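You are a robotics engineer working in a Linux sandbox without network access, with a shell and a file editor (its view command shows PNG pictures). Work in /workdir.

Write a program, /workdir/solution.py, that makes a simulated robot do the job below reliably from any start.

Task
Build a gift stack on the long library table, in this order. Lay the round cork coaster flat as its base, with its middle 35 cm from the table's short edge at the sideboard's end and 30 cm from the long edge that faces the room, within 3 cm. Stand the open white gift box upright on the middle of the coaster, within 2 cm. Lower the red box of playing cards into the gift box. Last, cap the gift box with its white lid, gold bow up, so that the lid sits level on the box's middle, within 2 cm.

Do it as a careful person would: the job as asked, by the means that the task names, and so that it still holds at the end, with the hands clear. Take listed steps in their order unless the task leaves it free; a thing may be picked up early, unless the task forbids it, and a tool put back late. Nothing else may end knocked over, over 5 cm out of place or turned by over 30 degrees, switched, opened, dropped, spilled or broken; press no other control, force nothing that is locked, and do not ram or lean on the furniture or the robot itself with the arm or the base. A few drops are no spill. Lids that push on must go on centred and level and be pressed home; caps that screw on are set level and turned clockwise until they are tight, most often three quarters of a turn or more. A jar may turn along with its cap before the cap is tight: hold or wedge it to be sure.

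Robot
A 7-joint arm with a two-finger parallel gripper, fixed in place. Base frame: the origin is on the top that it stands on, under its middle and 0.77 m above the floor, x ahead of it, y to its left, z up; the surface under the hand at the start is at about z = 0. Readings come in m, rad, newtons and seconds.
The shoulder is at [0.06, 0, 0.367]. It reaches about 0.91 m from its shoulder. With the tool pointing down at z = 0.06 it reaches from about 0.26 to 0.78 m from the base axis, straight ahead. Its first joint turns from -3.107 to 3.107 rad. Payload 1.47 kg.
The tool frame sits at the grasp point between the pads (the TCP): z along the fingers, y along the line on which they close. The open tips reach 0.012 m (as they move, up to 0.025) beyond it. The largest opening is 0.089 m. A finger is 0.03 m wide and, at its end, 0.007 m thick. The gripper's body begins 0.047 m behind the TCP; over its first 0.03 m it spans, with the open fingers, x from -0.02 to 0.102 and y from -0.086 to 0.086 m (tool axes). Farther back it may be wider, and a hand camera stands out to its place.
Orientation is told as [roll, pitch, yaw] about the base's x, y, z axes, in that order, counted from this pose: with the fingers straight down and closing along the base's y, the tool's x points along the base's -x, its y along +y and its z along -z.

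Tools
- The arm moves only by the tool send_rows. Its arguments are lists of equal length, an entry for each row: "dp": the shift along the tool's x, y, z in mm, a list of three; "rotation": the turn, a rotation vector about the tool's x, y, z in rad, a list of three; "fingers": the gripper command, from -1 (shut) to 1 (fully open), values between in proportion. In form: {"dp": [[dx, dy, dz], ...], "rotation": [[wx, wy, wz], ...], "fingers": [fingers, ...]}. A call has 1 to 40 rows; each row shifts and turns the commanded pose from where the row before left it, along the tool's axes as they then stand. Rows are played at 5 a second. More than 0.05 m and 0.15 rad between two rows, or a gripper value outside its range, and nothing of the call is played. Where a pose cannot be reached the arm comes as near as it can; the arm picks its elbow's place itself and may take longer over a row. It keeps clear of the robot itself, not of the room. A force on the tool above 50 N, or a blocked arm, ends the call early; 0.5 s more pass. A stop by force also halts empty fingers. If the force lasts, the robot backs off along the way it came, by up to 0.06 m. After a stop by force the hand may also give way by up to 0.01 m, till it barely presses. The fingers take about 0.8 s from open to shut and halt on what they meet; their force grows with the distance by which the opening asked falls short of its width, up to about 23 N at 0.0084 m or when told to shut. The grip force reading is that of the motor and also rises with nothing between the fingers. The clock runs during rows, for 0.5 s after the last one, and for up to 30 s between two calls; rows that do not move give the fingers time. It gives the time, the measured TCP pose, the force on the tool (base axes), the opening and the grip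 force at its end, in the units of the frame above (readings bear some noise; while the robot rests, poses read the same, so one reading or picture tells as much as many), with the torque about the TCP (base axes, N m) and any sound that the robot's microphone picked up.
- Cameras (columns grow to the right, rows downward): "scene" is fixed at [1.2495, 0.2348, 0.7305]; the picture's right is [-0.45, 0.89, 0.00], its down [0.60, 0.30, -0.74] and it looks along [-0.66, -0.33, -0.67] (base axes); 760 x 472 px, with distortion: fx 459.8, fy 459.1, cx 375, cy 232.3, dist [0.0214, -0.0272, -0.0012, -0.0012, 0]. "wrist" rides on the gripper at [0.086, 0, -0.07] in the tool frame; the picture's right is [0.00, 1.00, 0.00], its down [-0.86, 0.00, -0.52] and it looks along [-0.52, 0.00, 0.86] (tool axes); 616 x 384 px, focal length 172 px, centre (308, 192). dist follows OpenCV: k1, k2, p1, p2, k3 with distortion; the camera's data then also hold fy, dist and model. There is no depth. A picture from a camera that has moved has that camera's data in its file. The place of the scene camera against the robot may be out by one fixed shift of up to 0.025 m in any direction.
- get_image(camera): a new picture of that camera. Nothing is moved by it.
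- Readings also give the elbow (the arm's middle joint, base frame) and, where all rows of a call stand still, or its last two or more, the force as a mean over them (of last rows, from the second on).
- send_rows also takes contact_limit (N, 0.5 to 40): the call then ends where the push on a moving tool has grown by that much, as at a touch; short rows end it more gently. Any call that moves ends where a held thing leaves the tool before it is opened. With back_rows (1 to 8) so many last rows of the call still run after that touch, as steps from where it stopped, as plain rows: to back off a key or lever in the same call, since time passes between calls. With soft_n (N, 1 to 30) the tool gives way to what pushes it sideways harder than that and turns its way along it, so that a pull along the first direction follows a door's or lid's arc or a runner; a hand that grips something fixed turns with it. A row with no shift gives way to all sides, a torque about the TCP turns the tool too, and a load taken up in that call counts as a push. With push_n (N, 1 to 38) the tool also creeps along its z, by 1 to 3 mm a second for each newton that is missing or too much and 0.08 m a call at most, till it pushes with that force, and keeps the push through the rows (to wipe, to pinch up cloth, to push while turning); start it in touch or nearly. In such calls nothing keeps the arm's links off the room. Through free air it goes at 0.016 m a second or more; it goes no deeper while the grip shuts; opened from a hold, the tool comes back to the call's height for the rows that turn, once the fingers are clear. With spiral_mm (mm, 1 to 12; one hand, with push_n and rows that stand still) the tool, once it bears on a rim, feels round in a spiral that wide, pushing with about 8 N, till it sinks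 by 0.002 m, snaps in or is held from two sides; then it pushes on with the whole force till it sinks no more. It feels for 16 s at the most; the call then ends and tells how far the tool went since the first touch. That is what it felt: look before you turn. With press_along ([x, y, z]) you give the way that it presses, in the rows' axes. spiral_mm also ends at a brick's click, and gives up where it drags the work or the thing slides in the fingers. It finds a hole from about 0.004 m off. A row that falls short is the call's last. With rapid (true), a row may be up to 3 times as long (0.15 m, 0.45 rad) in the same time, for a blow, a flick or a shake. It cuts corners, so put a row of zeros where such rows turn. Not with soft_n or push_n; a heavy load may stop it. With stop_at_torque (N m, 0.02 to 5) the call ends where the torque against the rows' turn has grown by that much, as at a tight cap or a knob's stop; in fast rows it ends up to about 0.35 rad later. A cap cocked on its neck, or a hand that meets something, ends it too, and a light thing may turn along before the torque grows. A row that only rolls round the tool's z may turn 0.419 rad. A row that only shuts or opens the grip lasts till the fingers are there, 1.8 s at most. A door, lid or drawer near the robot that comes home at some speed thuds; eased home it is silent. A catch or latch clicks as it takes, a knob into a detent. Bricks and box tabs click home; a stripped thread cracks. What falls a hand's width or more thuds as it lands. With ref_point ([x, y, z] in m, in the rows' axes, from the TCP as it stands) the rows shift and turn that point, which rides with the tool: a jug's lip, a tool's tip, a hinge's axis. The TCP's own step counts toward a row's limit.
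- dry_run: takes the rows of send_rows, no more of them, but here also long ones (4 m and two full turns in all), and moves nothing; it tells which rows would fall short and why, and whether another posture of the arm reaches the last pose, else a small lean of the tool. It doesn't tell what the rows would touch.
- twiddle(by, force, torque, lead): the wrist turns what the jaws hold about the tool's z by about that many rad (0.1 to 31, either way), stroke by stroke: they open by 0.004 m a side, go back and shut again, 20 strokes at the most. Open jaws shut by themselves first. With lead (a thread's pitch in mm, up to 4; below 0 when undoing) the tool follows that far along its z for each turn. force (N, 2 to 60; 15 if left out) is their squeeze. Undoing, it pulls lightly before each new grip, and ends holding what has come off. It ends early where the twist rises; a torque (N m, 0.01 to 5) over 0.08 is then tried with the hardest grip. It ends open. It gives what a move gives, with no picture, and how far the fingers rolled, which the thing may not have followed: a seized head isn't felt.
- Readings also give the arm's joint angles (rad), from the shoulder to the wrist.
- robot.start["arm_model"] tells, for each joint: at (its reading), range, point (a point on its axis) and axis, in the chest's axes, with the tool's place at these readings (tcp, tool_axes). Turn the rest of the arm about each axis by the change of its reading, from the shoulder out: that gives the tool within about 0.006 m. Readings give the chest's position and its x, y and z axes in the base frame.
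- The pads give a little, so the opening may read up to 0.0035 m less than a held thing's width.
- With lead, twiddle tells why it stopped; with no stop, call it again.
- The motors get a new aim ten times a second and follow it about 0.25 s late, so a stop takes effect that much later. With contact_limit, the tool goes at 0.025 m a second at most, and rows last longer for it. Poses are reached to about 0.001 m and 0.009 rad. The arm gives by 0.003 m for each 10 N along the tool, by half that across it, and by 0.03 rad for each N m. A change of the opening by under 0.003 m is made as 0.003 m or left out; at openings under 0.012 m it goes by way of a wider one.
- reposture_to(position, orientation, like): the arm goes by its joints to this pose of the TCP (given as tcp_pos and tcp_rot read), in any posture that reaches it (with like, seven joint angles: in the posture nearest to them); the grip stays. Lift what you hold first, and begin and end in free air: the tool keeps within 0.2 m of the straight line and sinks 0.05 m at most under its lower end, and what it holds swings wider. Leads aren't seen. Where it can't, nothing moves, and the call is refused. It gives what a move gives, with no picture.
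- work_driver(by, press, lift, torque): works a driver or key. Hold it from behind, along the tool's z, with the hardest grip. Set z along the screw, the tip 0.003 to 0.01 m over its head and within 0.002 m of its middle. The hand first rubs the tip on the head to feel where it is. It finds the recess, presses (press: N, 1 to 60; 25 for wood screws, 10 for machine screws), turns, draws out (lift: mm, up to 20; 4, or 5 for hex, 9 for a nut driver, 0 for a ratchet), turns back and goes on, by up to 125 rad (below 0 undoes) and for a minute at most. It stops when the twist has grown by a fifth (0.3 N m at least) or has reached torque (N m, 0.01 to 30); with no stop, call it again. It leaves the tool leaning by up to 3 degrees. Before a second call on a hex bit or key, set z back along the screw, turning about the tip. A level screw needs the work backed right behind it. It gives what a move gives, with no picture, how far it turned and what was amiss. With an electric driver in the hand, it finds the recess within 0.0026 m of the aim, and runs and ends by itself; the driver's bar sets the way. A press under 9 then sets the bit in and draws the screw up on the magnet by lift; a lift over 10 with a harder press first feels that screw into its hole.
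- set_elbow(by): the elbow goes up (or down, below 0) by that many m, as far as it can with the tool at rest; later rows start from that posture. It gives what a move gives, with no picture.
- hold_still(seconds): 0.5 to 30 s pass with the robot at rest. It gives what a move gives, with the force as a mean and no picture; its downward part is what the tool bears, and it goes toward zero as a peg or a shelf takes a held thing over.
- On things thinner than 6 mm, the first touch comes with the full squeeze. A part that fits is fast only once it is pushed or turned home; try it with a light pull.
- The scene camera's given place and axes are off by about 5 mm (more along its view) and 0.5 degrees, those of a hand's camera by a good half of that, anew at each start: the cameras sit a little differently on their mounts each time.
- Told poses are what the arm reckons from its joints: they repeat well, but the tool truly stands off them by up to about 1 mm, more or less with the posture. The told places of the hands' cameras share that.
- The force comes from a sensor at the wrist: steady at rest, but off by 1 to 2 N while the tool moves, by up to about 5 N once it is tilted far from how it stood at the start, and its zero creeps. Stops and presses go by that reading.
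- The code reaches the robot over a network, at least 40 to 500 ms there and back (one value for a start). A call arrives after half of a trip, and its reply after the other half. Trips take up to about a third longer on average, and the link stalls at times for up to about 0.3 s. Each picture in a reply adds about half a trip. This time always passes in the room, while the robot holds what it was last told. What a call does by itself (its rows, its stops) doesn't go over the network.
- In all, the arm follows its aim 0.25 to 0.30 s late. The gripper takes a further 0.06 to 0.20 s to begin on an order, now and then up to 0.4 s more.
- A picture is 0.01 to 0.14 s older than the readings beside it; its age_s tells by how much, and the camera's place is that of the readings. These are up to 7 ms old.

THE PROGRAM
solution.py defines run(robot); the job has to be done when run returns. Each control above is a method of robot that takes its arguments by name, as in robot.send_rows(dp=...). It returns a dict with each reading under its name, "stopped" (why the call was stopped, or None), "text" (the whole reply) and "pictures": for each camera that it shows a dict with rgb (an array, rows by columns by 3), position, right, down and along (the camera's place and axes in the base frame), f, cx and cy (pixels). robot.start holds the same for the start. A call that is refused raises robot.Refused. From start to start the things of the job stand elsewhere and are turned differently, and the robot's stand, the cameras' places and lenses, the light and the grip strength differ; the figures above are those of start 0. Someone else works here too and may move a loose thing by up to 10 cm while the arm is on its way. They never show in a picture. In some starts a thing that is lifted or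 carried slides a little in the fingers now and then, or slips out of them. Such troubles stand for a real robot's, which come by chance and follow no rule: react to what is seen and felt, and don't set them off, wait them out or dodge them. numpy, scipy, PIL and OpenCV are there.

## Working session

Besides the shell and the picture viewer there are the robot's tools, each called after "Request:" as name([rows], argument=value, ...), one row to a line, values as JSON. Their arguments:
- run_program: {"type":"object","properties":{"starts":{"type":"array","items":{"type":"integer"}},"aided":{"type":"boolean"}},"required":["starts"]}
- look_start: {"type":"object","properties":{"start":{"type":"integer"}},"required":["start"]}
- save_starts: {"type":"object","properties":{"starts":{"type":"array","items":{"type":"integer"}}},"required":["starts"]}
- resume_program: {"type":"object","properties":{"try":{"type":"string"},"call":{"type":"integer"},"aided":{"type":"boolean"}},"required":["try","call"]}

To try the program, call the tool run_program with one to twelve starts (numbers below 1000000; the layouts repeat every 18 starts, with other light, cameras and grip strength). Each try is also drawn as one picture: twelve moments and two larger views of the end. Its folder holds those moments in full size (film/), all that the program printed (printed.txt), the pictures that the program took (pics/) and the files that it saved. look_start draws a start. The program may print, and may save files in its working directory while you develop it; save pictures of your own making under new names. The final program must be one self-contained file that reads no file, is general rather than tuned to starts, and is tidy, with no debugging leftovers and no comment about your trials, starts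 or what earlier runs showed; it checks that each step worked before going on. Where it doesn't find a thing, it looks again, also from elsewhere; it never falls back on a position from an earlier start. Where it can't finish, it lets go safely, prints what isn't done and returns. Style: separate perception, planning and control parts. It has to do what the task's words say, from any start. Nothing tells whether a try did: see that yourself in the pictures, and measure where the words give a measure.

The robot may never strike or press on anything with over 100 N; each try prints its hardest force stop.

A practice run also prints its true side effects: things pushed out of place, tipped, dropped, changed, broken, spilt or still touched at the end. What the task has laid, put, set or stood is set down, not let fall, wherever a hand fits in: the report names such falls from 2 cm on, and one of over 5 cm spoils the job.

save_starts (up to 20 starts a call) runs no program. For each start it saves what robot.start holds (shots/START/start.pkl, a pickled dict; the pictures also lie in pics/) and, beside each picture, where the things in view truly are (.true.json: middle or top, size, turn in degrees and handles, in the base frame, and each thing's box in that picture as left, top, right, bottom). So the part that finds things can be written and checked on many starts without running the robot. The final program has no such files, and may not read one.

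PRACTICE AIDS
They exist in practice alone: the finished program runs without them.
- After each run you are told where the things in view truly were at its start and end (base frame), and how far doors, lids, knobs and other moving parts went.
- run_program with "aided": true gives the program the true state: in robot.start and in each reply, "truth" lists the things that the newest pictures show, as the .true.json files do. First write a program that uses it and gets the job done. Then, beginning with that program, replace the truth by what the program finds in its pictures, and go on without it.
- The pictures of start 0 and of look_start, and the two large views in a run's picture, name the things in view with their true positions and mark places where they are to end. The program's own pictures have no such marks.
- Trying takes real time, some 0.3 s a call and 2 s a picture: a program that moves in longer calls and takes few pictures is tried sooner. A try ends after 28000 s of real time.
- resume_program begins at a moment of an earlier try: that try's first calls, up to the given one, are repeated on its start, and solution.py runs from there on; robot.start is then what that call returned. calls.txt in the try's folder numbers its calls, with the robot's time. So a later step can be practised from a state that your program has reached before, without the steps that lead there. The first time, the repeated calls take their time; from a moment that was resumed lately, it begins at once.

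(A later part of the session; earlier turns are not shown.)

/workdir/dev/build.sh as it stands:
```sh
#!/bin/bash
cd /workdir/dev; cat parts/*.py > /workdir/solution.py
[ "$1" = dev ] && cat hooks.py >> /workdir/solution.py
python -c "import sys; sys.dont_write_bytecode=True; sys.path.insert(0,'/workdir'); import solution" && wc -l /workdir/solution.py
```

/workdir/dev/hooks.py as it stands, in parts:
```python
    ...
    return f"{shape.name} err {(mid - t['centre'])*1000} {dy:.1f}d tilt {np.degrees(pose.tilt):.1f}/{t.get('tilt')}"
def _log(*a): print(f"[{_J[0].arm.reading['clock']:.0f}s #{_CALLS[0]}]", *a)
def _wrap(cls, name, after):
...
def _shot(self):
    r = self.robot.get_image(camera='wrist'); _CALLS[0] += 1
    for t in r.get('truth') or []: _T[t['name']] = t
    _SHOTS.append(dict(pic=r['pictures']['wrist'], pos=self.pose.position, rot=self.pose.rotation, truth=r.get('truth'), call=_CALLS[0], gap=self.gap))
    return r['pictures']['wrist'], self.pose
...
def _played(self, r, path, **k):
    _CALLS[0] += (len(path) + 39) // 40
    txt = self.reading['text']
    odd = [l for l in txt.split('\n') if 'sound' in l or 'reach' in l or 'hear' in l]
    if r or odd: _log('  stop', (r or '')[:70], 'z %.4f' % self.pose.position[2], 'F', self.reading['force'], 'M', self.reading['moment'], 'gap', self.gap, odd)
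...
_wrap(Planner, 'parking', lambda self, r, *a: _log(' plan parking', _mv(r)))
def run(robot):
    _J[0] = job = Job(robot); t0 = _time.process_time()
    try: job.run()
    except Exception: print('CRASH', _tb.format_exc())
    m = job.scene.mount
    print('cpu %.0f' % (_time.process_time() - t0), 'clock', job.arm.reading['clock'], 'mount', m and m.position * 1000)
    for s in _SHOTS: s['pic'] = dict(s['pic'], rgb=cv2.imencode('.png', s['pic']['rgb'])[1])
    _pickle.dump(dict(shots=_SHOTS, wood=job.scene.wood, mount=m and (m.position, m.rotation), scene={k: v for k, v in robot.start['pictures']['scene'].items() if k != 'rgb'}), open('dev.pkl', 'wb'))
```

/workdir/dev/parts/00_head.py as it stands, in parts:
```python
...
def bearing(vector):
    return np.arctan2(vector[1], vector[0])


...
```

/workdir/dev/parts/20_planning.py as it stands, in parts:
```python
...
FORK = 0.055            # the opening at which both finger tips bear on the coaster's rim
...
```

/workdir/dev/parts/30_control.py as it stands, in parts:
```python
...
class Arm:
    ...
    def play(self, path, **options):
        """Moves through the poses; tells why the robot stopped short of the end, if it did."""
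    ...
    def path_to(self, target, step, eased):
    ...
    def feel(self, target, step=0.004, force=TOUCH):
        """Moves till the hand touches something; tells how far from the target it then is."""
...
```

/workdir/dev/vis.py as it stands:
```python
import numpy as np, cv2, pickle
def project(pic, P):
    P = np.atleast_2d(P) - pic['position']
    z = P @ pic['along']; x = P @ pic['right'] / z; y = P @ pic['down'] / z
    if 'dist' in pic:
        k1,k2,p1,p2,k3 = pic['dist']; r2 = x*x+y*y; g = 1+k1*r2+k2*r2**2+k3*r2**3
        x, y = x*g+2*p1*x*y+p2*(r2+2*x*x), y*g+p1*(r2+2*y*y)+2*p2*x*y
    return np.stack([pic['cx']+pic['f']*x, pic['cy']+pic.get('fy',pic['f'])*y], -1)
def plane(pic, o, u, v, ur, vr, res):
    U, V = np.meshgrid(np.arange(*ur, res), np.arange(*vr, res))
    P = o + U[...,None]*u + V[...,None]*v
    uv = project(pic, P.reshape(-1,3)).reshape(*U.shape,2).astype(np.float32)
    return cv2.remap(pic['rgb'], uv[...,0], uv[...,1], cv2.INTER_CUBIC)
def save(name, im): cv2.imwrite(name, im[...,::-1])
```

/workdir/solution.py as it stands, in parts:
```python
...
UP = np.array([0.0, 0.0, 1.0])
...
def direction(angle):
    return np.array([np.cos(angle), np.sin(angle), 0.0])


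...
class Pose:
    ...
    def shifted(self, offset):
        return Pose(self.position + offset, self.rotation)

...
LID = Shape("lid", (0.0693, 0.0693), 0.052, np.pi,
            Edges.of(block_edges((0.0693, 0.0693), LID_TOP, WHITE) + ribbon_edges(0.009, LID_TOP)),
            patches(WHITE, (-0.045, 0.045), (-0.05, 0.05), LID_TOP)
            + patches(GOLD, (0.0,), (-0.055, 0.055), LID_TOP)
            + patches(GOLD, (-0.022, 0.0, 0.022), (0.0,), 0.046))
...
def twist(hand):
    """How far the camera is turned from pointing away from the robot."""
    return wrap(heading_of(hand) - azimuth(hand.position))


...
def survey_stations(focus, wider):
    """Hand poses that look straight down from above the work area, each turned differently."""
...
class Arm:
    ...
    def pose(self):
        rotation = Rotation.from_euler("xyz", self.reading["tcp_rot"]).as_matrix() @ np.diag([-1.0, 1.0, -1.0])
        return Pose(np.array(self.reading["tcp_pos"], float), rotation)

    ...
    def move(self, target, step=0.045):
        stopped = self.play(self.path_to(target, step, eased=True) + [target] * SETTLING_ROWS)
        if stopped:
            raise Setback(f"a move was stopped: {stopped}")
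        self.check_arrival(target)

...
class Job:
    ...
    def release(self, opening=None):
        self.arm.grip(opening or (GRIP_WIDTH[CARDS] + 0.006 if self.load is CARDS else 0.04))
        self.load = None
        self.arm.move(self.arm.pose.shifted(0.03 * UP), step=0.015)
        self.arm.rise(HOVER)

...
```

```bash
cd /workdir; grep -v "joint 6, 7" runs/011_start19/printed.txt | cut -c1-230 | head -64
```

```text
[19s #7] SURVEY gift box err [-0.2  2.2  0.3] -0.1d tilt 0.0/0 | lid err [-0.6  2.  -0.2] -0.7d tilt 0.0/0 | playing cards err [-1.1  2.3 -1. ] -0.3d tilt 0.0/0 | coaster err [ 0.1  2.8 -0.7] 0.0d tilt 0.0/0 | inside False goal [-
[19s #7]  plan push cost 0.97 at [332.1 108.3  28. ] twist -1.25 lean -0.30 open 55 blocker None to [ 517.5 -111.1   28. ]
[31s #9]  follow coaster err [-0.4  3.3  0.5] 0.0d tilt 0.0/0 
[37s #11]  follow coaster err [-0.5  2.4  0.9] 0.0d tilt 0.0/0 
[45s #15]   stop stopped in row 18: the force on the tool changed by as much as was ask z 0.0297 F [-0.3, -0.1, 0.0] M [0.01, -0.04, -0.01] gap 0.0552 []
[47s #18]   stop stopped in row 7: the force on the tool changed by as much as was aske z 0.0303 F [-0.6, 0.0, 0.0] M [0.0, -0.08, -0.01] gap 0.0552 []
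[54s #21]   stop stopped in row 28: the force on the tool changed by as much as was ask z 0.0305 F [-0.5, -0.2, 0.5] M [0.01, -0.09, -0.02] gap 0.0552 []
[85s #31] SURVEY gift box err [-0.7  1.9  0.9] -0.2d tilt 0.0/0 | lid err [-1.4  2.8  0.7] -0.6d tilt 0.1/0 | playing cards err [-1.2  3.1  0.5] -0.1d tilt 0.0/0 | coaster err [-0.7  2.8  1.1] 0.0d tilt 0.0/0 | inside False goal [
[85s #31]  plan push cost 0.09 at [471.8 -49.4  24.5] twist -0.79 lean 0.00 open 55 blocker None to [ 514.5 -104.3   24.5]
[92s #33]  follow coaster err [-0.5  2.7  0.1] 0.0d tilt 0.0/0 
[98s #35]  follow coaster err [-0.5  2.6  0.1] 0.0d tilt 0.0/0 
[121s #46] SURVEY gift box err [-1.2  1.8  1.2] -0.2d tilt 0.0/0 | lid err [-1.9  3.   1.3] -0.7d tilt 0.1/0 | playing cards err [-1.4  3.1  0.6] -0.3d tilt 0.0/0 | coaster err [-0.9  3.3  2.5] 0.0d tilt 0.0/0 | inside False goal 
[121s #46]  plan grasp gift box cost 0.02 at [682.1 125.6  90.6] twist 0.34 lean 0.30 open 40 blocker None askew 0.00
[121s #46]  plan onto coaster cost 0.00 at [565.6 -83.1  95. ] twist -0.10 lean 0.30 open 40 blocker None
[121s #46]  plan grasp gift box cost 0.02 at [682.1 125.6  90.6] twist 0.34 lean 0.30 open 40 blocker None askew 0.00
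[129s #48]  follow gift box err [-2.3  2.2 -0.4] -0.2d tilt 0.1/0 
[132s #50]  follow gift box err [-2.7  1.2 -1.3] -0.2d tilt 0.0/0 
[140s #55]  hold gift box err [-3.   1.5  0.2] -0.1d tilt 1.5/0 in hand [-26.   59.6  83.6] gap 0.0027
[140s #55]  plan onto coaster cost 0.00 at [565.6 -85.3  92.1] twist -0.09 lean 0.29 open 40 blocker None
[145s #58]  hold gift box err [-1.2  2.7  0.9] -0.1d tilt 0.1/1 in hand [-26.2  59.9  83.8] gap 0.0027
[150s #61]   stop stopped in row 8: the force on the tool changed by as much as was aske z 0.0936 F [-1.3, 0.2, 0.0] M [0.01, -0.2, 0.02] gap 0.0027 []
[150s #61]  lowered gift box above 1.2
[166s #70] SURVEY gift box err [ 0.7  2.4 -0. ] -0.2d tilt 0.0/0 | lid err [-0.   2.1  1.1] -0.6d tilt 0.1/0 | playing cards err [0.  2.4 0.2] -0.2d tilt 0.0/0 | coaster err [-0.9  3.3  2.5] 0.0d tilt 0.0/0 | inside False goal [-0
[166s #70]  plan grasp playing cards cost 6.89 at [ 433.  -350.6   26.7] twist -0.49 lean -0.00 open 78 blocker None askew 0.00
[173s #72]  follow playing cards err [ 0.4  2.7 -1.7] -0.2d tilt 0.0/0 
[180s #74]  follow playing cards err [ 0.3  3.1 -1.3] -0.2d tilt 0.0/0 
[184s #76]   stop stopped in row 11: the force on the tool changed by as much as was ask z 0.0305 F [1.3, -0.6, 1.3] M [0.03, 0.1, 0.05] gap 0.078 []
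Setback: the hand met something on its way down.
[199s #83] SURVEY gift box err [ 0.6  2.5 -0. ] -0.0d tilt 0.0/0 | lid err [-0.1  2.2  0.9] -0.7d tilt 0.1/0 | playing cards err [-0.1  2.5  0.3] -0.3d tilt 0.0/0 | coaster err [-0.9  3.3  2.5] 0.0d tilt 0.0/0 | inside False goal 
[199s #83]  plan grasp playing cards cost 8.72 at [ 432.9 -350.5   26.8] twist -0.49 lean -0.00 open 78 blocker None askew 0.00
[207s #85]  follow playing cards err [ 0.5  3.1 -1.5] -0.3d tilt 0.0/0 
[213s #87]  follow playing cards err [ 0.2  3.9 -2. ] -0.2d tilt 0.1/0 
[217s #89]   stop stopped in row 11: the force on the tool changed by as much as was ask z 0.0304 F [0.0, 0.1, 1.1] M [-0.01, -0.01, 0.0] gap 0.078 []
Setback: the hand met something on its way down.
[232s #96] SURVEY gift box err [0.4 2.3 0.5] -0.2d tilt 0.0/0 | lid err [-0.3  2.3  1.2] -0.7d tilt 0.1/0 | playing cards err [-0.   2.7  1.2] -0.1d tilt 0.0/0 | coaster err [-0.9  3.3  2.5] 0.0d tilt 0.0/0 | inside False goal [-0
[232s #96]  plan grasp playing cards cost 10.65 at [ 433.  -350.3   27.7] twist -0.49 lean -0.00 open 78 blocker None askew 0.00
[240s #98]  follow playing cards err [ 0.4  4.  -4.7] -0.0d tilt 0.0/0 
[246s #100]  follow playing cards err [ 0.1  3.6 -1.8] -0.2d tilt 0.0/0 
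[250s #102]   stop stopped in row 11: the force on the tool changed by as much as was ask z 0.0310 F [-0.9, -0.4, 0.8] M [0.05, -0.11, 0.01] gap 0.0784 []
Setback: the hand met something on its way down.
[266s #109] SURVEY gift box err [ 0.7  2.4 -0.3] -0.1d tilt 0.0/0 | lid err [0.3 2.1 0.7] -0.6d tilt 0.0/0 | playing cards err [-0.   2.2  0. ] -0.1d tilt 0.0/0 | coaster err [-0.9  3.3  2.5] 0.0d tilt 0.0/0 | inside False goal [-
[266s #109]  plan grasp playing cards cost 12.76 at [ 433.  -350.8   26.5] twist -0.49 lean -0.00 open 78 blocker None askew 0.00
[273s #111]  follow playing cards err [ 0.8  3.  -2.2] -0.2d tilt 0.0/0 
[279s #113]  follow playing cards err [ 0.8  3.1 -1. ] -0.2d tilt 0.0/0 
[284s #115]   stop stopped in row 11: the force on the tool changed by as much as was ask z 0.0304 F [-0.1, -0.5, 0.2] M [0.06, -0.02, 0.01] gap 0.078 []
[287s #118]  hold playing cards err [ 0.6  3.2 -0.1] -0.2d tilt 0.3/0 in hand [ 0.1 -1.5 30.6] gap 0.066
[291s #121]  follow gift box err [0.7 2.1 0.2] 0.2d tilt 0.0/0 
[296s #124]  hold playing cards err [0.5 3.7 0.1] 0.3d tilt 0.2/0 in hand [ 0.3 -1.9 30.4] gap 0.066
[306s #127]   stop stopped in row 8: the force on the tool changed by as much as was aske z 0.0402 F [-0.5, 0.0, 0.3] M [-0.04, -0.19, 0.0] gap 0.066 []
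[306s #127]  lowered playing cards above -0.9
[323s #136] SURVEY gift box err [ 0.8  2.5 -0.4] -0.2d tilt 0.0/0 | lid err [0.3 2.  0.3] -0.5d tilt 0.0/0 | coaster err [-0.9  3.3  2.5] 0.0d tilt 0.0/0 | inside True goal [-0.5  1.   0. ] shots 43
[323s #136]  plan grasp lid cost 0.63 at [ 736.4 -323.    61. ] twist 0.28 lean 0.65 open 46 blocker None askew 0.00
[330s #138]  follow lid err [-0.6  2.8 -1.3] -0.5d tilt 0.0/0 
[335s #140]  follow lid err [-1.7  2.8 -0.7] -0.3d tilt 0.0/0 
[337s #141]  plan grasp lid cost 1.15 at [ 762.3 -387.2   59.2] twist 0.38 lean 0.80 open 46 blocker None askew 0.00
[338s #143]  follow lid err [-1.2  2.7 -0.7] -0.2d tilt 0.0/0 
[343s #145]  follow lid err [-1.4  2.8 -0.8] -0.2d tilt 0.0/0 
[351s #150]  hold lid err [-1.6  2.4 -1.6] -0.0d tilt 0.2/0 in hand [-44.2  -2.4  42.4] gap 0.018
[357s #153]  follow gift box err [-0.   1.4 -1.2] -0.2d tilt 0.0/0 
[361s #156]  hold lid err [-1.9  2.5 -1.1] -0.6d tilt 0.2/0 in hand [-44.1  -2.5  42.2] gap 0.018
[365s #158]   stop stopped in row 9: the force on the tool changed by as much as was aske z 0.1511 F [-1.6, 0.2, -1.3] M [-0.01, -0.2, 0.02] gap 0.018 []
[365s #158]  lowered lid above 13.8
[369s #161]  follow gift box err [-1.1  3.4 -1.1] -0.7d tilt 0.1/0 
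[374s #164]  hold lid err [-1.1  2.6 -0.9] -0.7d tilt 7.4/8 in hand [-46.6  -3.1  36.7] gap 0.018
```

```bash
cd /workdir/dev; python - <<'E'
s = open('hooks.py').read()
s = s.replace('''def _log(*a): print(f"[{_J[0].arm.reading['clock']:.0f}s #{_CALLS[0]}]", *a)''', '''_F = open('log.txt', 'w', buffering=1); _print = print
def print(*a): _print(*a, file=_F)
def _log(*a): print(f"[{_J[0].arm.reading['clock']:.0f}s #{_CALLS[0]}]", *a)
class _Counter:
    def __init__(s, r): s._r = r
    def __getattr__(s, n):
        f = getattr(s._r, n)
        if n in ('start', 'Refused'): return f
        def g(*a, **k): _CALLS[0] += 1; return f(*a, **k)
        return g''')
s = s.replace("r = self.robot.get_image(camera='wrist'); _CALLS[0] += 1", "r = self.robot.get_image(camera='wrist')")
s = s.replace("    _CALLS[0] += (len(path) + 39) // 40\n", "    _log('   q', np.round(self.reading['joint angles'], 2).tolist(), self.pose.position * 1000, 'twist %.2f lean %.2f' % (twist(self.pose), np.arcsin(self.pose.rotation[2, 0])), 'gap', self.gap)\n")
s = s.replace("job = Job(robot);", "job = Job(_Counter(robot));")
s = s.replace("    try: job.run()\n    except Exception: print('CRASH', _tb.format_exc())", "    try: globals().get('experiment', Job.run)(job)\n    except Exception: print('CRASH', _tb.format_exc()); _print('CRASH')")
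s += "    _print(''.join(l[:110] + '\\n' for l in open('log.txt').read().split('\\n') if l[:4] in ('Setb', 'Not ', 'The '))[-600:], end='')\n"
open('hooks.py', 'w').write(s)
E
sed -i 's|^\[ "$1" = dev \].*|[ "$1" = dev ] \&\& cat hooks.py $2 >> /workdir/solution.py|' build.sh
sed -n '150,160p' ../runs/011_start19/calls.txt; sed -n '95,118p' ../runs/011_start25/calls.txt | tr '\n' ';'
cat > x1.py <<'E'
def experiment(job):
    import pickle
    a = job.arm; a.opening = 0.0
    _log('start', a.reading['joint angles'], a.pose.position)
    def truth():
        a.robot.get_image(camera='wrist')
        r = a.robot.get_image(camera='scene'); t = {t['name']: t for t in r['truth']}
        _log('truth', {n: (t[n]['centre'], t[n]['yaw'], t[n]['tilt']) for n in ('gift box', 'box lid') if n in t})
    base = a.pose
    a.move(base.shifted(0.008 * UP)); truth()
    h = np.radians(166 - 180)
    for d in (0.006, -0.006, 0.0):
        a.move(base.shifted(0.008 * UP + d * direction(h)), step=0.004); truth()
    for d in (0.006, -0.006, 0.0):
        a.move(base.shifted(0.008 * UP + d * direction(h + np.pi / 2)), step=0.004); truth()
    a.move(base); job.load = LID; job.release()
    job.scene.focus = np.array([0.6, -0.15, 0]); a.opening = 0.014
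    for st in survey_stations(job.scene.focus, False): a.move(st)
E
./build.sh dev x1.py
```

```text
150 361.1 s send_rows
151 361.2 s get_image
152 362.4 s send_rows
153 365.1 s send_rows
154 366.5 s send_rows
155 369.3 s send_rows
156 369.4 s get_image
157 370.6 s send_rows
158 373.5 s send_rows
159 373.6 s get_image
160 375.6 s send_rows
95 268.0 s get_image;96 275.6 s send_rows;97 276.1 s get_image;98 281.2 s send_rows;99 281.6 s get_image;100 283.5 s send_rows;101 286.4 s send_rows;102 288.4 s send_rows;103 290.6 s send_rows;104 291.1 s get_image;105 293.8 s send_rows;106 298.2 s send_rows;107 298.6 s get_image;108 300.4 s send_rows;109 303.5 s send_rows;110 303.9 s get_image;111 305.7 s send_rows;112 308.1 s send_rows;113 310.6 s send_rows;114 313.4 s send_rows;115 315.4 s send_rows;116 317.1 s send_rows;117 319.3 s send_rows;118 321.1 s send_rows;1296 /workdir/solution.py
```

```bash
cd /workdir/dev; python - <<'E'
s = open('hooks.py').read()
s = s.replace("def run(robot):\n", "def run(robot):\n    if 'scene' not in (robot.start.get('pictures') or {}): robot.start['pictures'] = robot.get_image(camera='scene')['pictures']\n")
open('hooks.py', 'w').write(s)
E
./build.sh dev x1.py
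```

```text
1297 /workdir/solution.py
```

Request:
resume_program(try="011_start25", call=115, aided=true)

```text
start 25: the program ran to its end; ended at 355 s after 28 calls; force stops 0; side effects: none; picture: runs/012_start25/film.png
truly, at the start (base frame, m): coaster middle [0.445, 0.015, 0.003], turned -1.0 degrees; left part of the library table top [0.67, -0.25, 0.0], turned 0.0 degrees; gift box middle [0.79, -0.021, 0.049], turned -170.0 degrees; pack of cards middle [0.609, -0.426, 0.01], turned -30.0 degrees; box lid middle [0.853, -0.291, 0.026], turned 127.0 degrees; pillar candle middle [0.17, -0.39, 0.06], turned 180.0 degrees; water bowl middle [0.35, -0.39, 0.034], turned 180.0 degrees; spray bottle trigger middle [0.452, -0.588, 0.225], turned to -0.0 degrees (shut 0.0, open 20.0); jar candle middle [0.2, -0.21, 0.045], turned 180.0 degrees; spray bottle middle [0.42, -0.57, 0.135], turned 150.0 degrees; succulent middle [0.24, -0.55, 0.053], turned 180.0 degrees; bud vase middle [0.04, -0.36, 0.075], turned 180.0 degrees; door key middle [0.1, -0.27, 0.001], turned 30.0 degrees; glass vase middle [0.07, -0.54, 0.11], turned 180.0 degrees
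truly, at the end (base frame, m): left part of the library table top [0.67, -0.25, 0.0], turned 0.0 degrees; gift box middle [0.597, -0.155, 0.055], turned 166.0 degrees; box lid middle [0.597, -0.155, 0.103], turned 166.0 degrees; spray bottle trigger middle [0.452, -0.588, 0.225], turned to -0.0 degrees (shut 0.0, open 20.0); water bowl middle [0.35, -0.39, 0.034], turned 180.0 degrees; spray bottle middle [0.42, -0.57, 0.135], turned 150.0 degrees; jar candle middle [0.2, -0.21, 0.045], turned 180.0 degrees; radio tuning knob middle [0.648, -0.497, 0.056], turned to 0.0 degrees (shut 0.0, open 270.0); pillar candle middle [0.17, -0.39, 0.06], turned 180.0 degrees
truly, parts that move: spray bottle trigger turns from 0 (shut) to 20 (open) degrees: -0 at the start, -0 to -0 on the way, -0 at the end; radio tuning knob turns from 0 (shut) to 270 (open) degrees: 0 at the start, 0 to 0 on the way, 0 at the end; radio volume knob turns from 0 (shut) to 270 (open) degrees: 0 at the start, 0 to 0 on the way, 0 at the end
CRASH
```

```bash
cd /workdir; cut -c1-250 $(ls -d runs/* | tail -1)/log.txt
```

```text
[315s #0] start [2.302, -0.59, -2.662, 2.524, -0.066, -0.682, -0.36] [ 0.6 -0.2  0.1]
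[318s #1]    q [2.28, -0.56, -2.64, 2.53, -0.07, -0.65, -0.35] [ 567.7 -152.2  150.5] twist 0.18 lean 0.81 gap 0.018
[318s #3] truth {'gift box': ([0.597, -0.154, 0.055], 166.0, 0), 'box lid': ([0.596, -0.154, 0.111], 166.0, 1)}
[321s #4]    q [2.29, -0.57, -2.65, 2.51, -0.06, -0.65, -0.36] [ 573.1 -154.   150.4] twist 0.18 lean 0.81 gap 0.018
[321s #6] truth {'gift box': ([0.601, -0.156, 0.055], 166.0, 0), 'box lid': ([0.602, -0.156, 0.111], 166.0, 0)}
[324s #7]    q [2.28, -0.56, -2.64, 2.55, -0.07, -0.68, -0.36] [ 562.3 -150.6  150.7] twist 0.18 lean 0.81 gap 0.018
[324s #9] truth {'gift box': ([0.592, -0.153, 0.055], 166.0, 0), 'box lid': ([0.591, -0.153, 0.111], 166.0, 0)}
[328s #10]    q [2.28, -0.56, -2.64, 2.53, -0.06, -0.66, -0.36] [ 567.3 -152.2  150.5] twist 0.18 lean 0.81 gap 0.018
[328s #12] truth {'gift box': ([0.595, -0.154, 0.055], 166.0, 0), 'box lid': ([0.596, -0.154, 0.111], 166.0, 0)}
[331s #13]    q [2.3, -0.56, -2.64, 2.53, -0.04, -0.67, -0.36] [ 568.8 -146.9  150.2] twist 0.17 lean 0.81 gap 0.018
[331s #15] truth {'gift box': ([0.598, -0.15, 0.055], 166.0, 0), 'box lid': ([0.598, -0.149, 0.11], 166.0, 0)}
[334s #16]    q [2.26, -0.56, -2.63, 2.53, -0.08, -0.65, -0.36] [ 566.4 -157.4  151. ] twist 0.19 lean 0.81 gap 0.018
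[334s #18] truth {'gift box': ([0.596, -0.159, 0.055], 166.0, 0), 'box lid': ([0.595, -0.16, 0.111], 166.0, 0)}
[338s #19]    q [2.28, -0.57, -2.63, 2.53, -0.05, -0.66, -0.37] [ 567.3 -152.   150. ] twist 0.18 lean 0.81 gap 0.018
[338s #21] truth {'gift box': ([0.596, -0.155, 0.055], 166.0, 0), 'box lid': ([0.596, -0.154, 0.11], 166.0, 0)}
[340s #22]    q [2.28, -0.6, -2.64, 2.52, -0.06, -0.68, -0.38] [ 568.4 -152.6  142.4] twist 0.18 lean 0.82 gap 0.018
[342s #23]    q [2.27, -0.6, -2.64, 2.52, -0.06, -0.68, -0.38] [ 568.3 -152.6  142.3] twist 0.18 lean 0.82 gap 0.0399
[344s #24]    q [2.22, -0.49, -2.58, 2.55, -0.07, -0.61, -0.34] [ 568.  -152.5  172.5] twist 0.18 lean 0.82 gap 0.0399
[346s #25]    q [2.15, -0.35, -2.52, 2.58, -0.15, -0.5, -0.22] [ 567.8 -152.4  209.4] twist 0.18 lean 0.82 gap 0.0399
[350s #26]    q [2.88, -0.46, -2.08, 1.75, 2.26, -1.43, -1.03] [467.9  95.7 359.6] twist -1.30 lean 0.50 gap 0.0141
[354s #27]    q [1.64, -1.52, -0.96, 1.75, 1.71, -1.65, -3.07] [ 465.1 -262.4  359. ] twist 0.81 lean 0.50 gap 0.0141
[354s #27]   stop  z 0.3590 F [0.0, -0.5, -0.7] M [0.08, -0.05, 0.05] gap 0.0141 ['out of reach, approached as far as the arm can: row 14 (row 14: joint 6, 7 at its end (1 is at the shoulder); short by 0.017 m and 0.052 rad)']
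CRASH Traceback (most recent call last):
  File "solution.py", line 1273, in run
    try: globals().get('experiment', Job.run)(job)
         ~~~~~~~~~~~~~~~~~~~~~~~~~~~~~~~~~~~~^^^^^
  File "solution.py", line 1297, in experiment
    for st in survey_stations(job.scene.focus, False): a.move(st)
                                                       ~~~~~~^^^^
  File "solution.py", line 915, in move
    self.check_arrival(target)
    ~~~~~~~~~~~~~~~~~~^^^^^^^^
  File "solution.py", line 909, in check_arrival
    raise Setback("the arm fell short of its aim")
<run_path>.Setback: the arm fell short of its aim

cpu 0 clock 354.5 mount None
```

```bash
cd /workdir/dev
cat > x2.py <<'E'
def experiment(job):
    a = job.arm; a.opening = FORK
    base = a.pose; _log('start', base.position * 1000)
    way = direction(bearing(np.array([559.7 - 399.3, -111.9 - 70.0])))
    left = a.feel(base.shifted(-0.008 * UP), step=0.001); _log('touch at', a.pose.position * 1000, 'left', left)
    a.move(base)
    for k in range(1, 9):
        r = a.play(a.path_to(base.shifted(0.03 * k * way), 0.005, False), contact_limit=6.0)
        t = {t['name']: t for t in a.robot.get_image(camera='wrist')['truth']}['coaster']
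        _log('F', a.reading['force'], 'ahead', (np.array(t['centre']) - a.pose.position) @ way * 1000, t['centre'], t['tilt'])
    a.move(a.pose.shifted(-0.01 * way + 0.005 * UP))
    left = a.feel(a.pose.shifted(-0.013 * UP), step=0.001); _log('touch at', a.pose.position * 1000, 'left', left)
E
./build.sh dev x2.py
```

```text
1291 /workdir/solution.py
```

Request:
resume_program(try="011_start25", call=12, aided=true)

```text
start 25: the program ran to its end; ended at 72 s after 21 calls; force stops 0; side effects: coaster is still touched; picture: runs/013_start25/film.png
truly, at the start (base frame, m): coaster middle [0.445, 0.015, 0.003], turned -1.0 degrees; left part of the library table top [0.67, -0.25, 0.0], turned 0.0 degrees; gift box middle [0.79, -0.021, 0.049], turned -170.0 degrees; pack of cards middle [0.609, -0.426, 0.01], turned -30.0 degrees; box lid middle [0.853, -0.291, 0.026], turned 127.0 degrees; pillar candle middle [0.17, -0.39, 0.06], turned 180.0 degrees; water bowl middle [0.35, -0.39, 0.034], turned 180.0 degrees; spray bottle trigger middle [0.452, -0.588, 0.225], turned to -0.0 degrees (shut 0.0, open 20.0); jar candle middle [0.2, -0.21, 0.045], turned 180.0 degrees; spray bottle middle [0.42, -0.57, 0.135], turned 150.0 degrees; succulent middle [0.24, -0.55, 0.053], turned 180.0 degrees; bud vase middle [0.04, -0.36, 0.075], turned 180.0 degrees; door key middle [0.1, -0.27, 0.001], turned 30.0 degrees; glass vase middle [0.07, -0.54, 0.11], turned 180.0 degrees
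truly, at the end (base frame, m): coaster middle [0.522, -0.066, 0.003], turned 0.0 degrees; left part of the library table top [0.67, -0.25, 0.0], turned 0.0 degrees; gift box middle [0.79, -0.021, 0.049], turned -170.0 degrees; pack of cards middle [0.609, -0.426, 0.01], turned -30.0 degrees; box lid middle [0.853, -0.291, 0.026], turned 127.0 degrees; jar candle middle [0.2, -0.21, 0.045], turned 180.0 degrees; water bowl middle [0.35, -0.39, 0.034], turned 180.0 degrees
truly, parts that move: spray bottle trigger turns from 0 (shut) to 20 (open) degrees: -0 at the start, -0 to -0 on the way, -0 at the end; radio tuning knob turns from 0 (shut) to 270 (open) degrees: 0 at the start, 0 to 0 on the way, 0 at the end; radio volume knob turns from 0 (shut) to 270 (open) degrees: 0 at the start, 0 to 0 on the way, 0 at the end
```

```bash
cd /workdir; cut -c1-200 $(ls -d runs/* | tail -1)/log.txt
```

```text
[41s #0] start [398.1  68.6  27. ]
[44s #1]    q [0.1, 0.46, 0.04, 2.62, -0.32, 0.07, 1.3] [398.6  69.2  21.8] twist -1.05 lean 0.00 gap 0.0543
[44s #1]   stop stopped in row 8: the force on the tool changed by as much as was aske z 0.0218 F [-0.1, 0.0, 0.4] M [0.03, 0.0, 0.01] gap 0.0543 []
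[44s #1] touch at [398.6  69.2  21.8] left 0.0029068883707497276
[46s #2]    q [0.08, 0.44, 0.05, 2.63, -0.32, 0.08, 1.29] [397.9  68.2  26.5] twist -1.04 lean 0.00 gap 0.0543
[48s #3]    q [-0.01, 0.45, 0.07, 2.58, -0.31, 0.12, 1.21] [417.7  45.8  27.9] twist -0.97 lean 0.00 gap 0.0543
[48s #4] F [0.1, -0.2, 0.0] ahead 43.98011033090428 [0.447, 0.013, 0.003] 0
[50s #5]    q [-0.09, 0.48, 0.09, 2.52, -0.31, 0.15, 1.14] [437.5  23.7  27.6] twist -0.90 lean 0.00 gap 0.0549
[50s #6] F [0.1, 0.3, 0.8] ahead 25.600113480985375 [0.455, 0.005, 0.003] 0
[53s #7]    q [-0.1, 0.48, 0.09, 2.51, -0.3, 0.16, 1.12] [442.5  18.1  27.8] twist -0.89 lean 0.00 gap 0.0543
[53s #7]   stop stopped in row 4: the force on the tool changed by as much as was aske z 0.0278 F [0.2, -0.4, 0.4] M [0.09, 0.04, 0.0] gap 0.0543 []
[53s #8] F [0.2, -0.4, 0.4] ahead 23.738655900872846 [0.459, 0.001, 0.003] 0
[56s #9]    q [-0.14, 0.5, 0.1, 2.47, -0.29, 0.18, 1.08] [455.6   4.2  27.6] twist -0.86 lean -0.00 gap 0.0549
[56s #9]   stop stopped in row 6: the force on the tool changed by as much as was aske z 0.0276 F [0.3, 0.0, 0.9] M [0.06, 0.0, 0.0] gap 0.0549 []
[56s #10] F [0.3, 0.0, 0.9] ahead 21.58604662899229 [0.471, -0.011, 0.003] 0
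[60s #11]    q [-0.24, 0.56, 0.12, 2.35, -0.28, 0.26, 0.98] [487.7 -33.3  27.8] twist -0.76 lean 0.00 gap 0.0543
[60s #11]   stop stopped in row 12: the force on the tool changed by as much as was ask z 0.0278 F [0.3, -1.2, 2.6] M [0.14, 0.03, 0.0] gap 0.0543 []
[60s #12] F [0.3, -1.2, 2.6] ahead 9.676124026163068 [0.497, -0.038, 0.003] 0
[63s #13]    q [-0.28, 0.59, 0.13, 2.27, -0.26, 0.29, 0.92] [505.7 -54.   27.5] twist -0.73 lean 0.00 gap 0.0549
[63s #13]   stop stopped in row 8: the force on the tool changed by as much as was aske z 0.0275 F [0.2, -1.0, 3.0] M [0.16, -0.07, 0.0] gap 0.0549 []
[63s #14] F [0.2, -1.0, 3.0] ahead 4.916797908199922 [0.512, -0.055, 0.003] 0
[65s #15]    q [-0.29, 0.6, 0.13, 2.26, -0.26, 0.3, 0.92] [508.8 -56.5  27.4] twist -0.72 lean 0.00 gap 0.0549
[65s #15]   stop stopped in row 3: the force on the tool changed by as much as was aske z 0.0274 F [0.0, -0.3, 3.4] M [0.11, -0.01, 0.0] gap 0.0549 []
[65s #16] F [0.0, -0.3, 3.4] ahead 5.88706988936305 [0.516, -0.058, 0.003] 0
[67s #17]    q [-0.3, 0.61, 0.13, 2.23, -0.26, 0.31, 0.89] [515.5 -64.5  27.4] twist -0.70 lean 0.00 gap 0.0549
[67s #17]   stop stopped in row 4: the force on the tool changed by as much as was aske z 0.0274 F [-1.0, -0.4, 3.3] M [0.13, -0.03, 0.0] gap 0.0549 []
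[67s #18] F [-1.0, -0.4, 3.3] ahead 4.674054669361542 [0.522, -0.065, 0.003] 0
[69s #19]    q [-0.28, 0.58, 0.12, 2.26, -0.26, 0.31, 0.92] [508.1 -56.8  30.6] twist -0.72 lean 0.00 gap 0.0543
[71s #20]    q [-0.28, 0.59, 0.12, 2.26, -0.26, 0.3, 0.92] [508.1 -56.6  27.7] twist -0.72 lean 0.00 gap 0.0543
[71s #20]   stop stopped in row 5: the force on the tool changed by as much as was aske z 0.0277 F [0.3, -0.5, 0.1] M [0.07, 0.03, -0.01] gap 0.0543 []
[71s #20] touch at [508.1 -56.6  27.7] left 0.010101980003939822
cpu 0 clock 71.4 mount None
```

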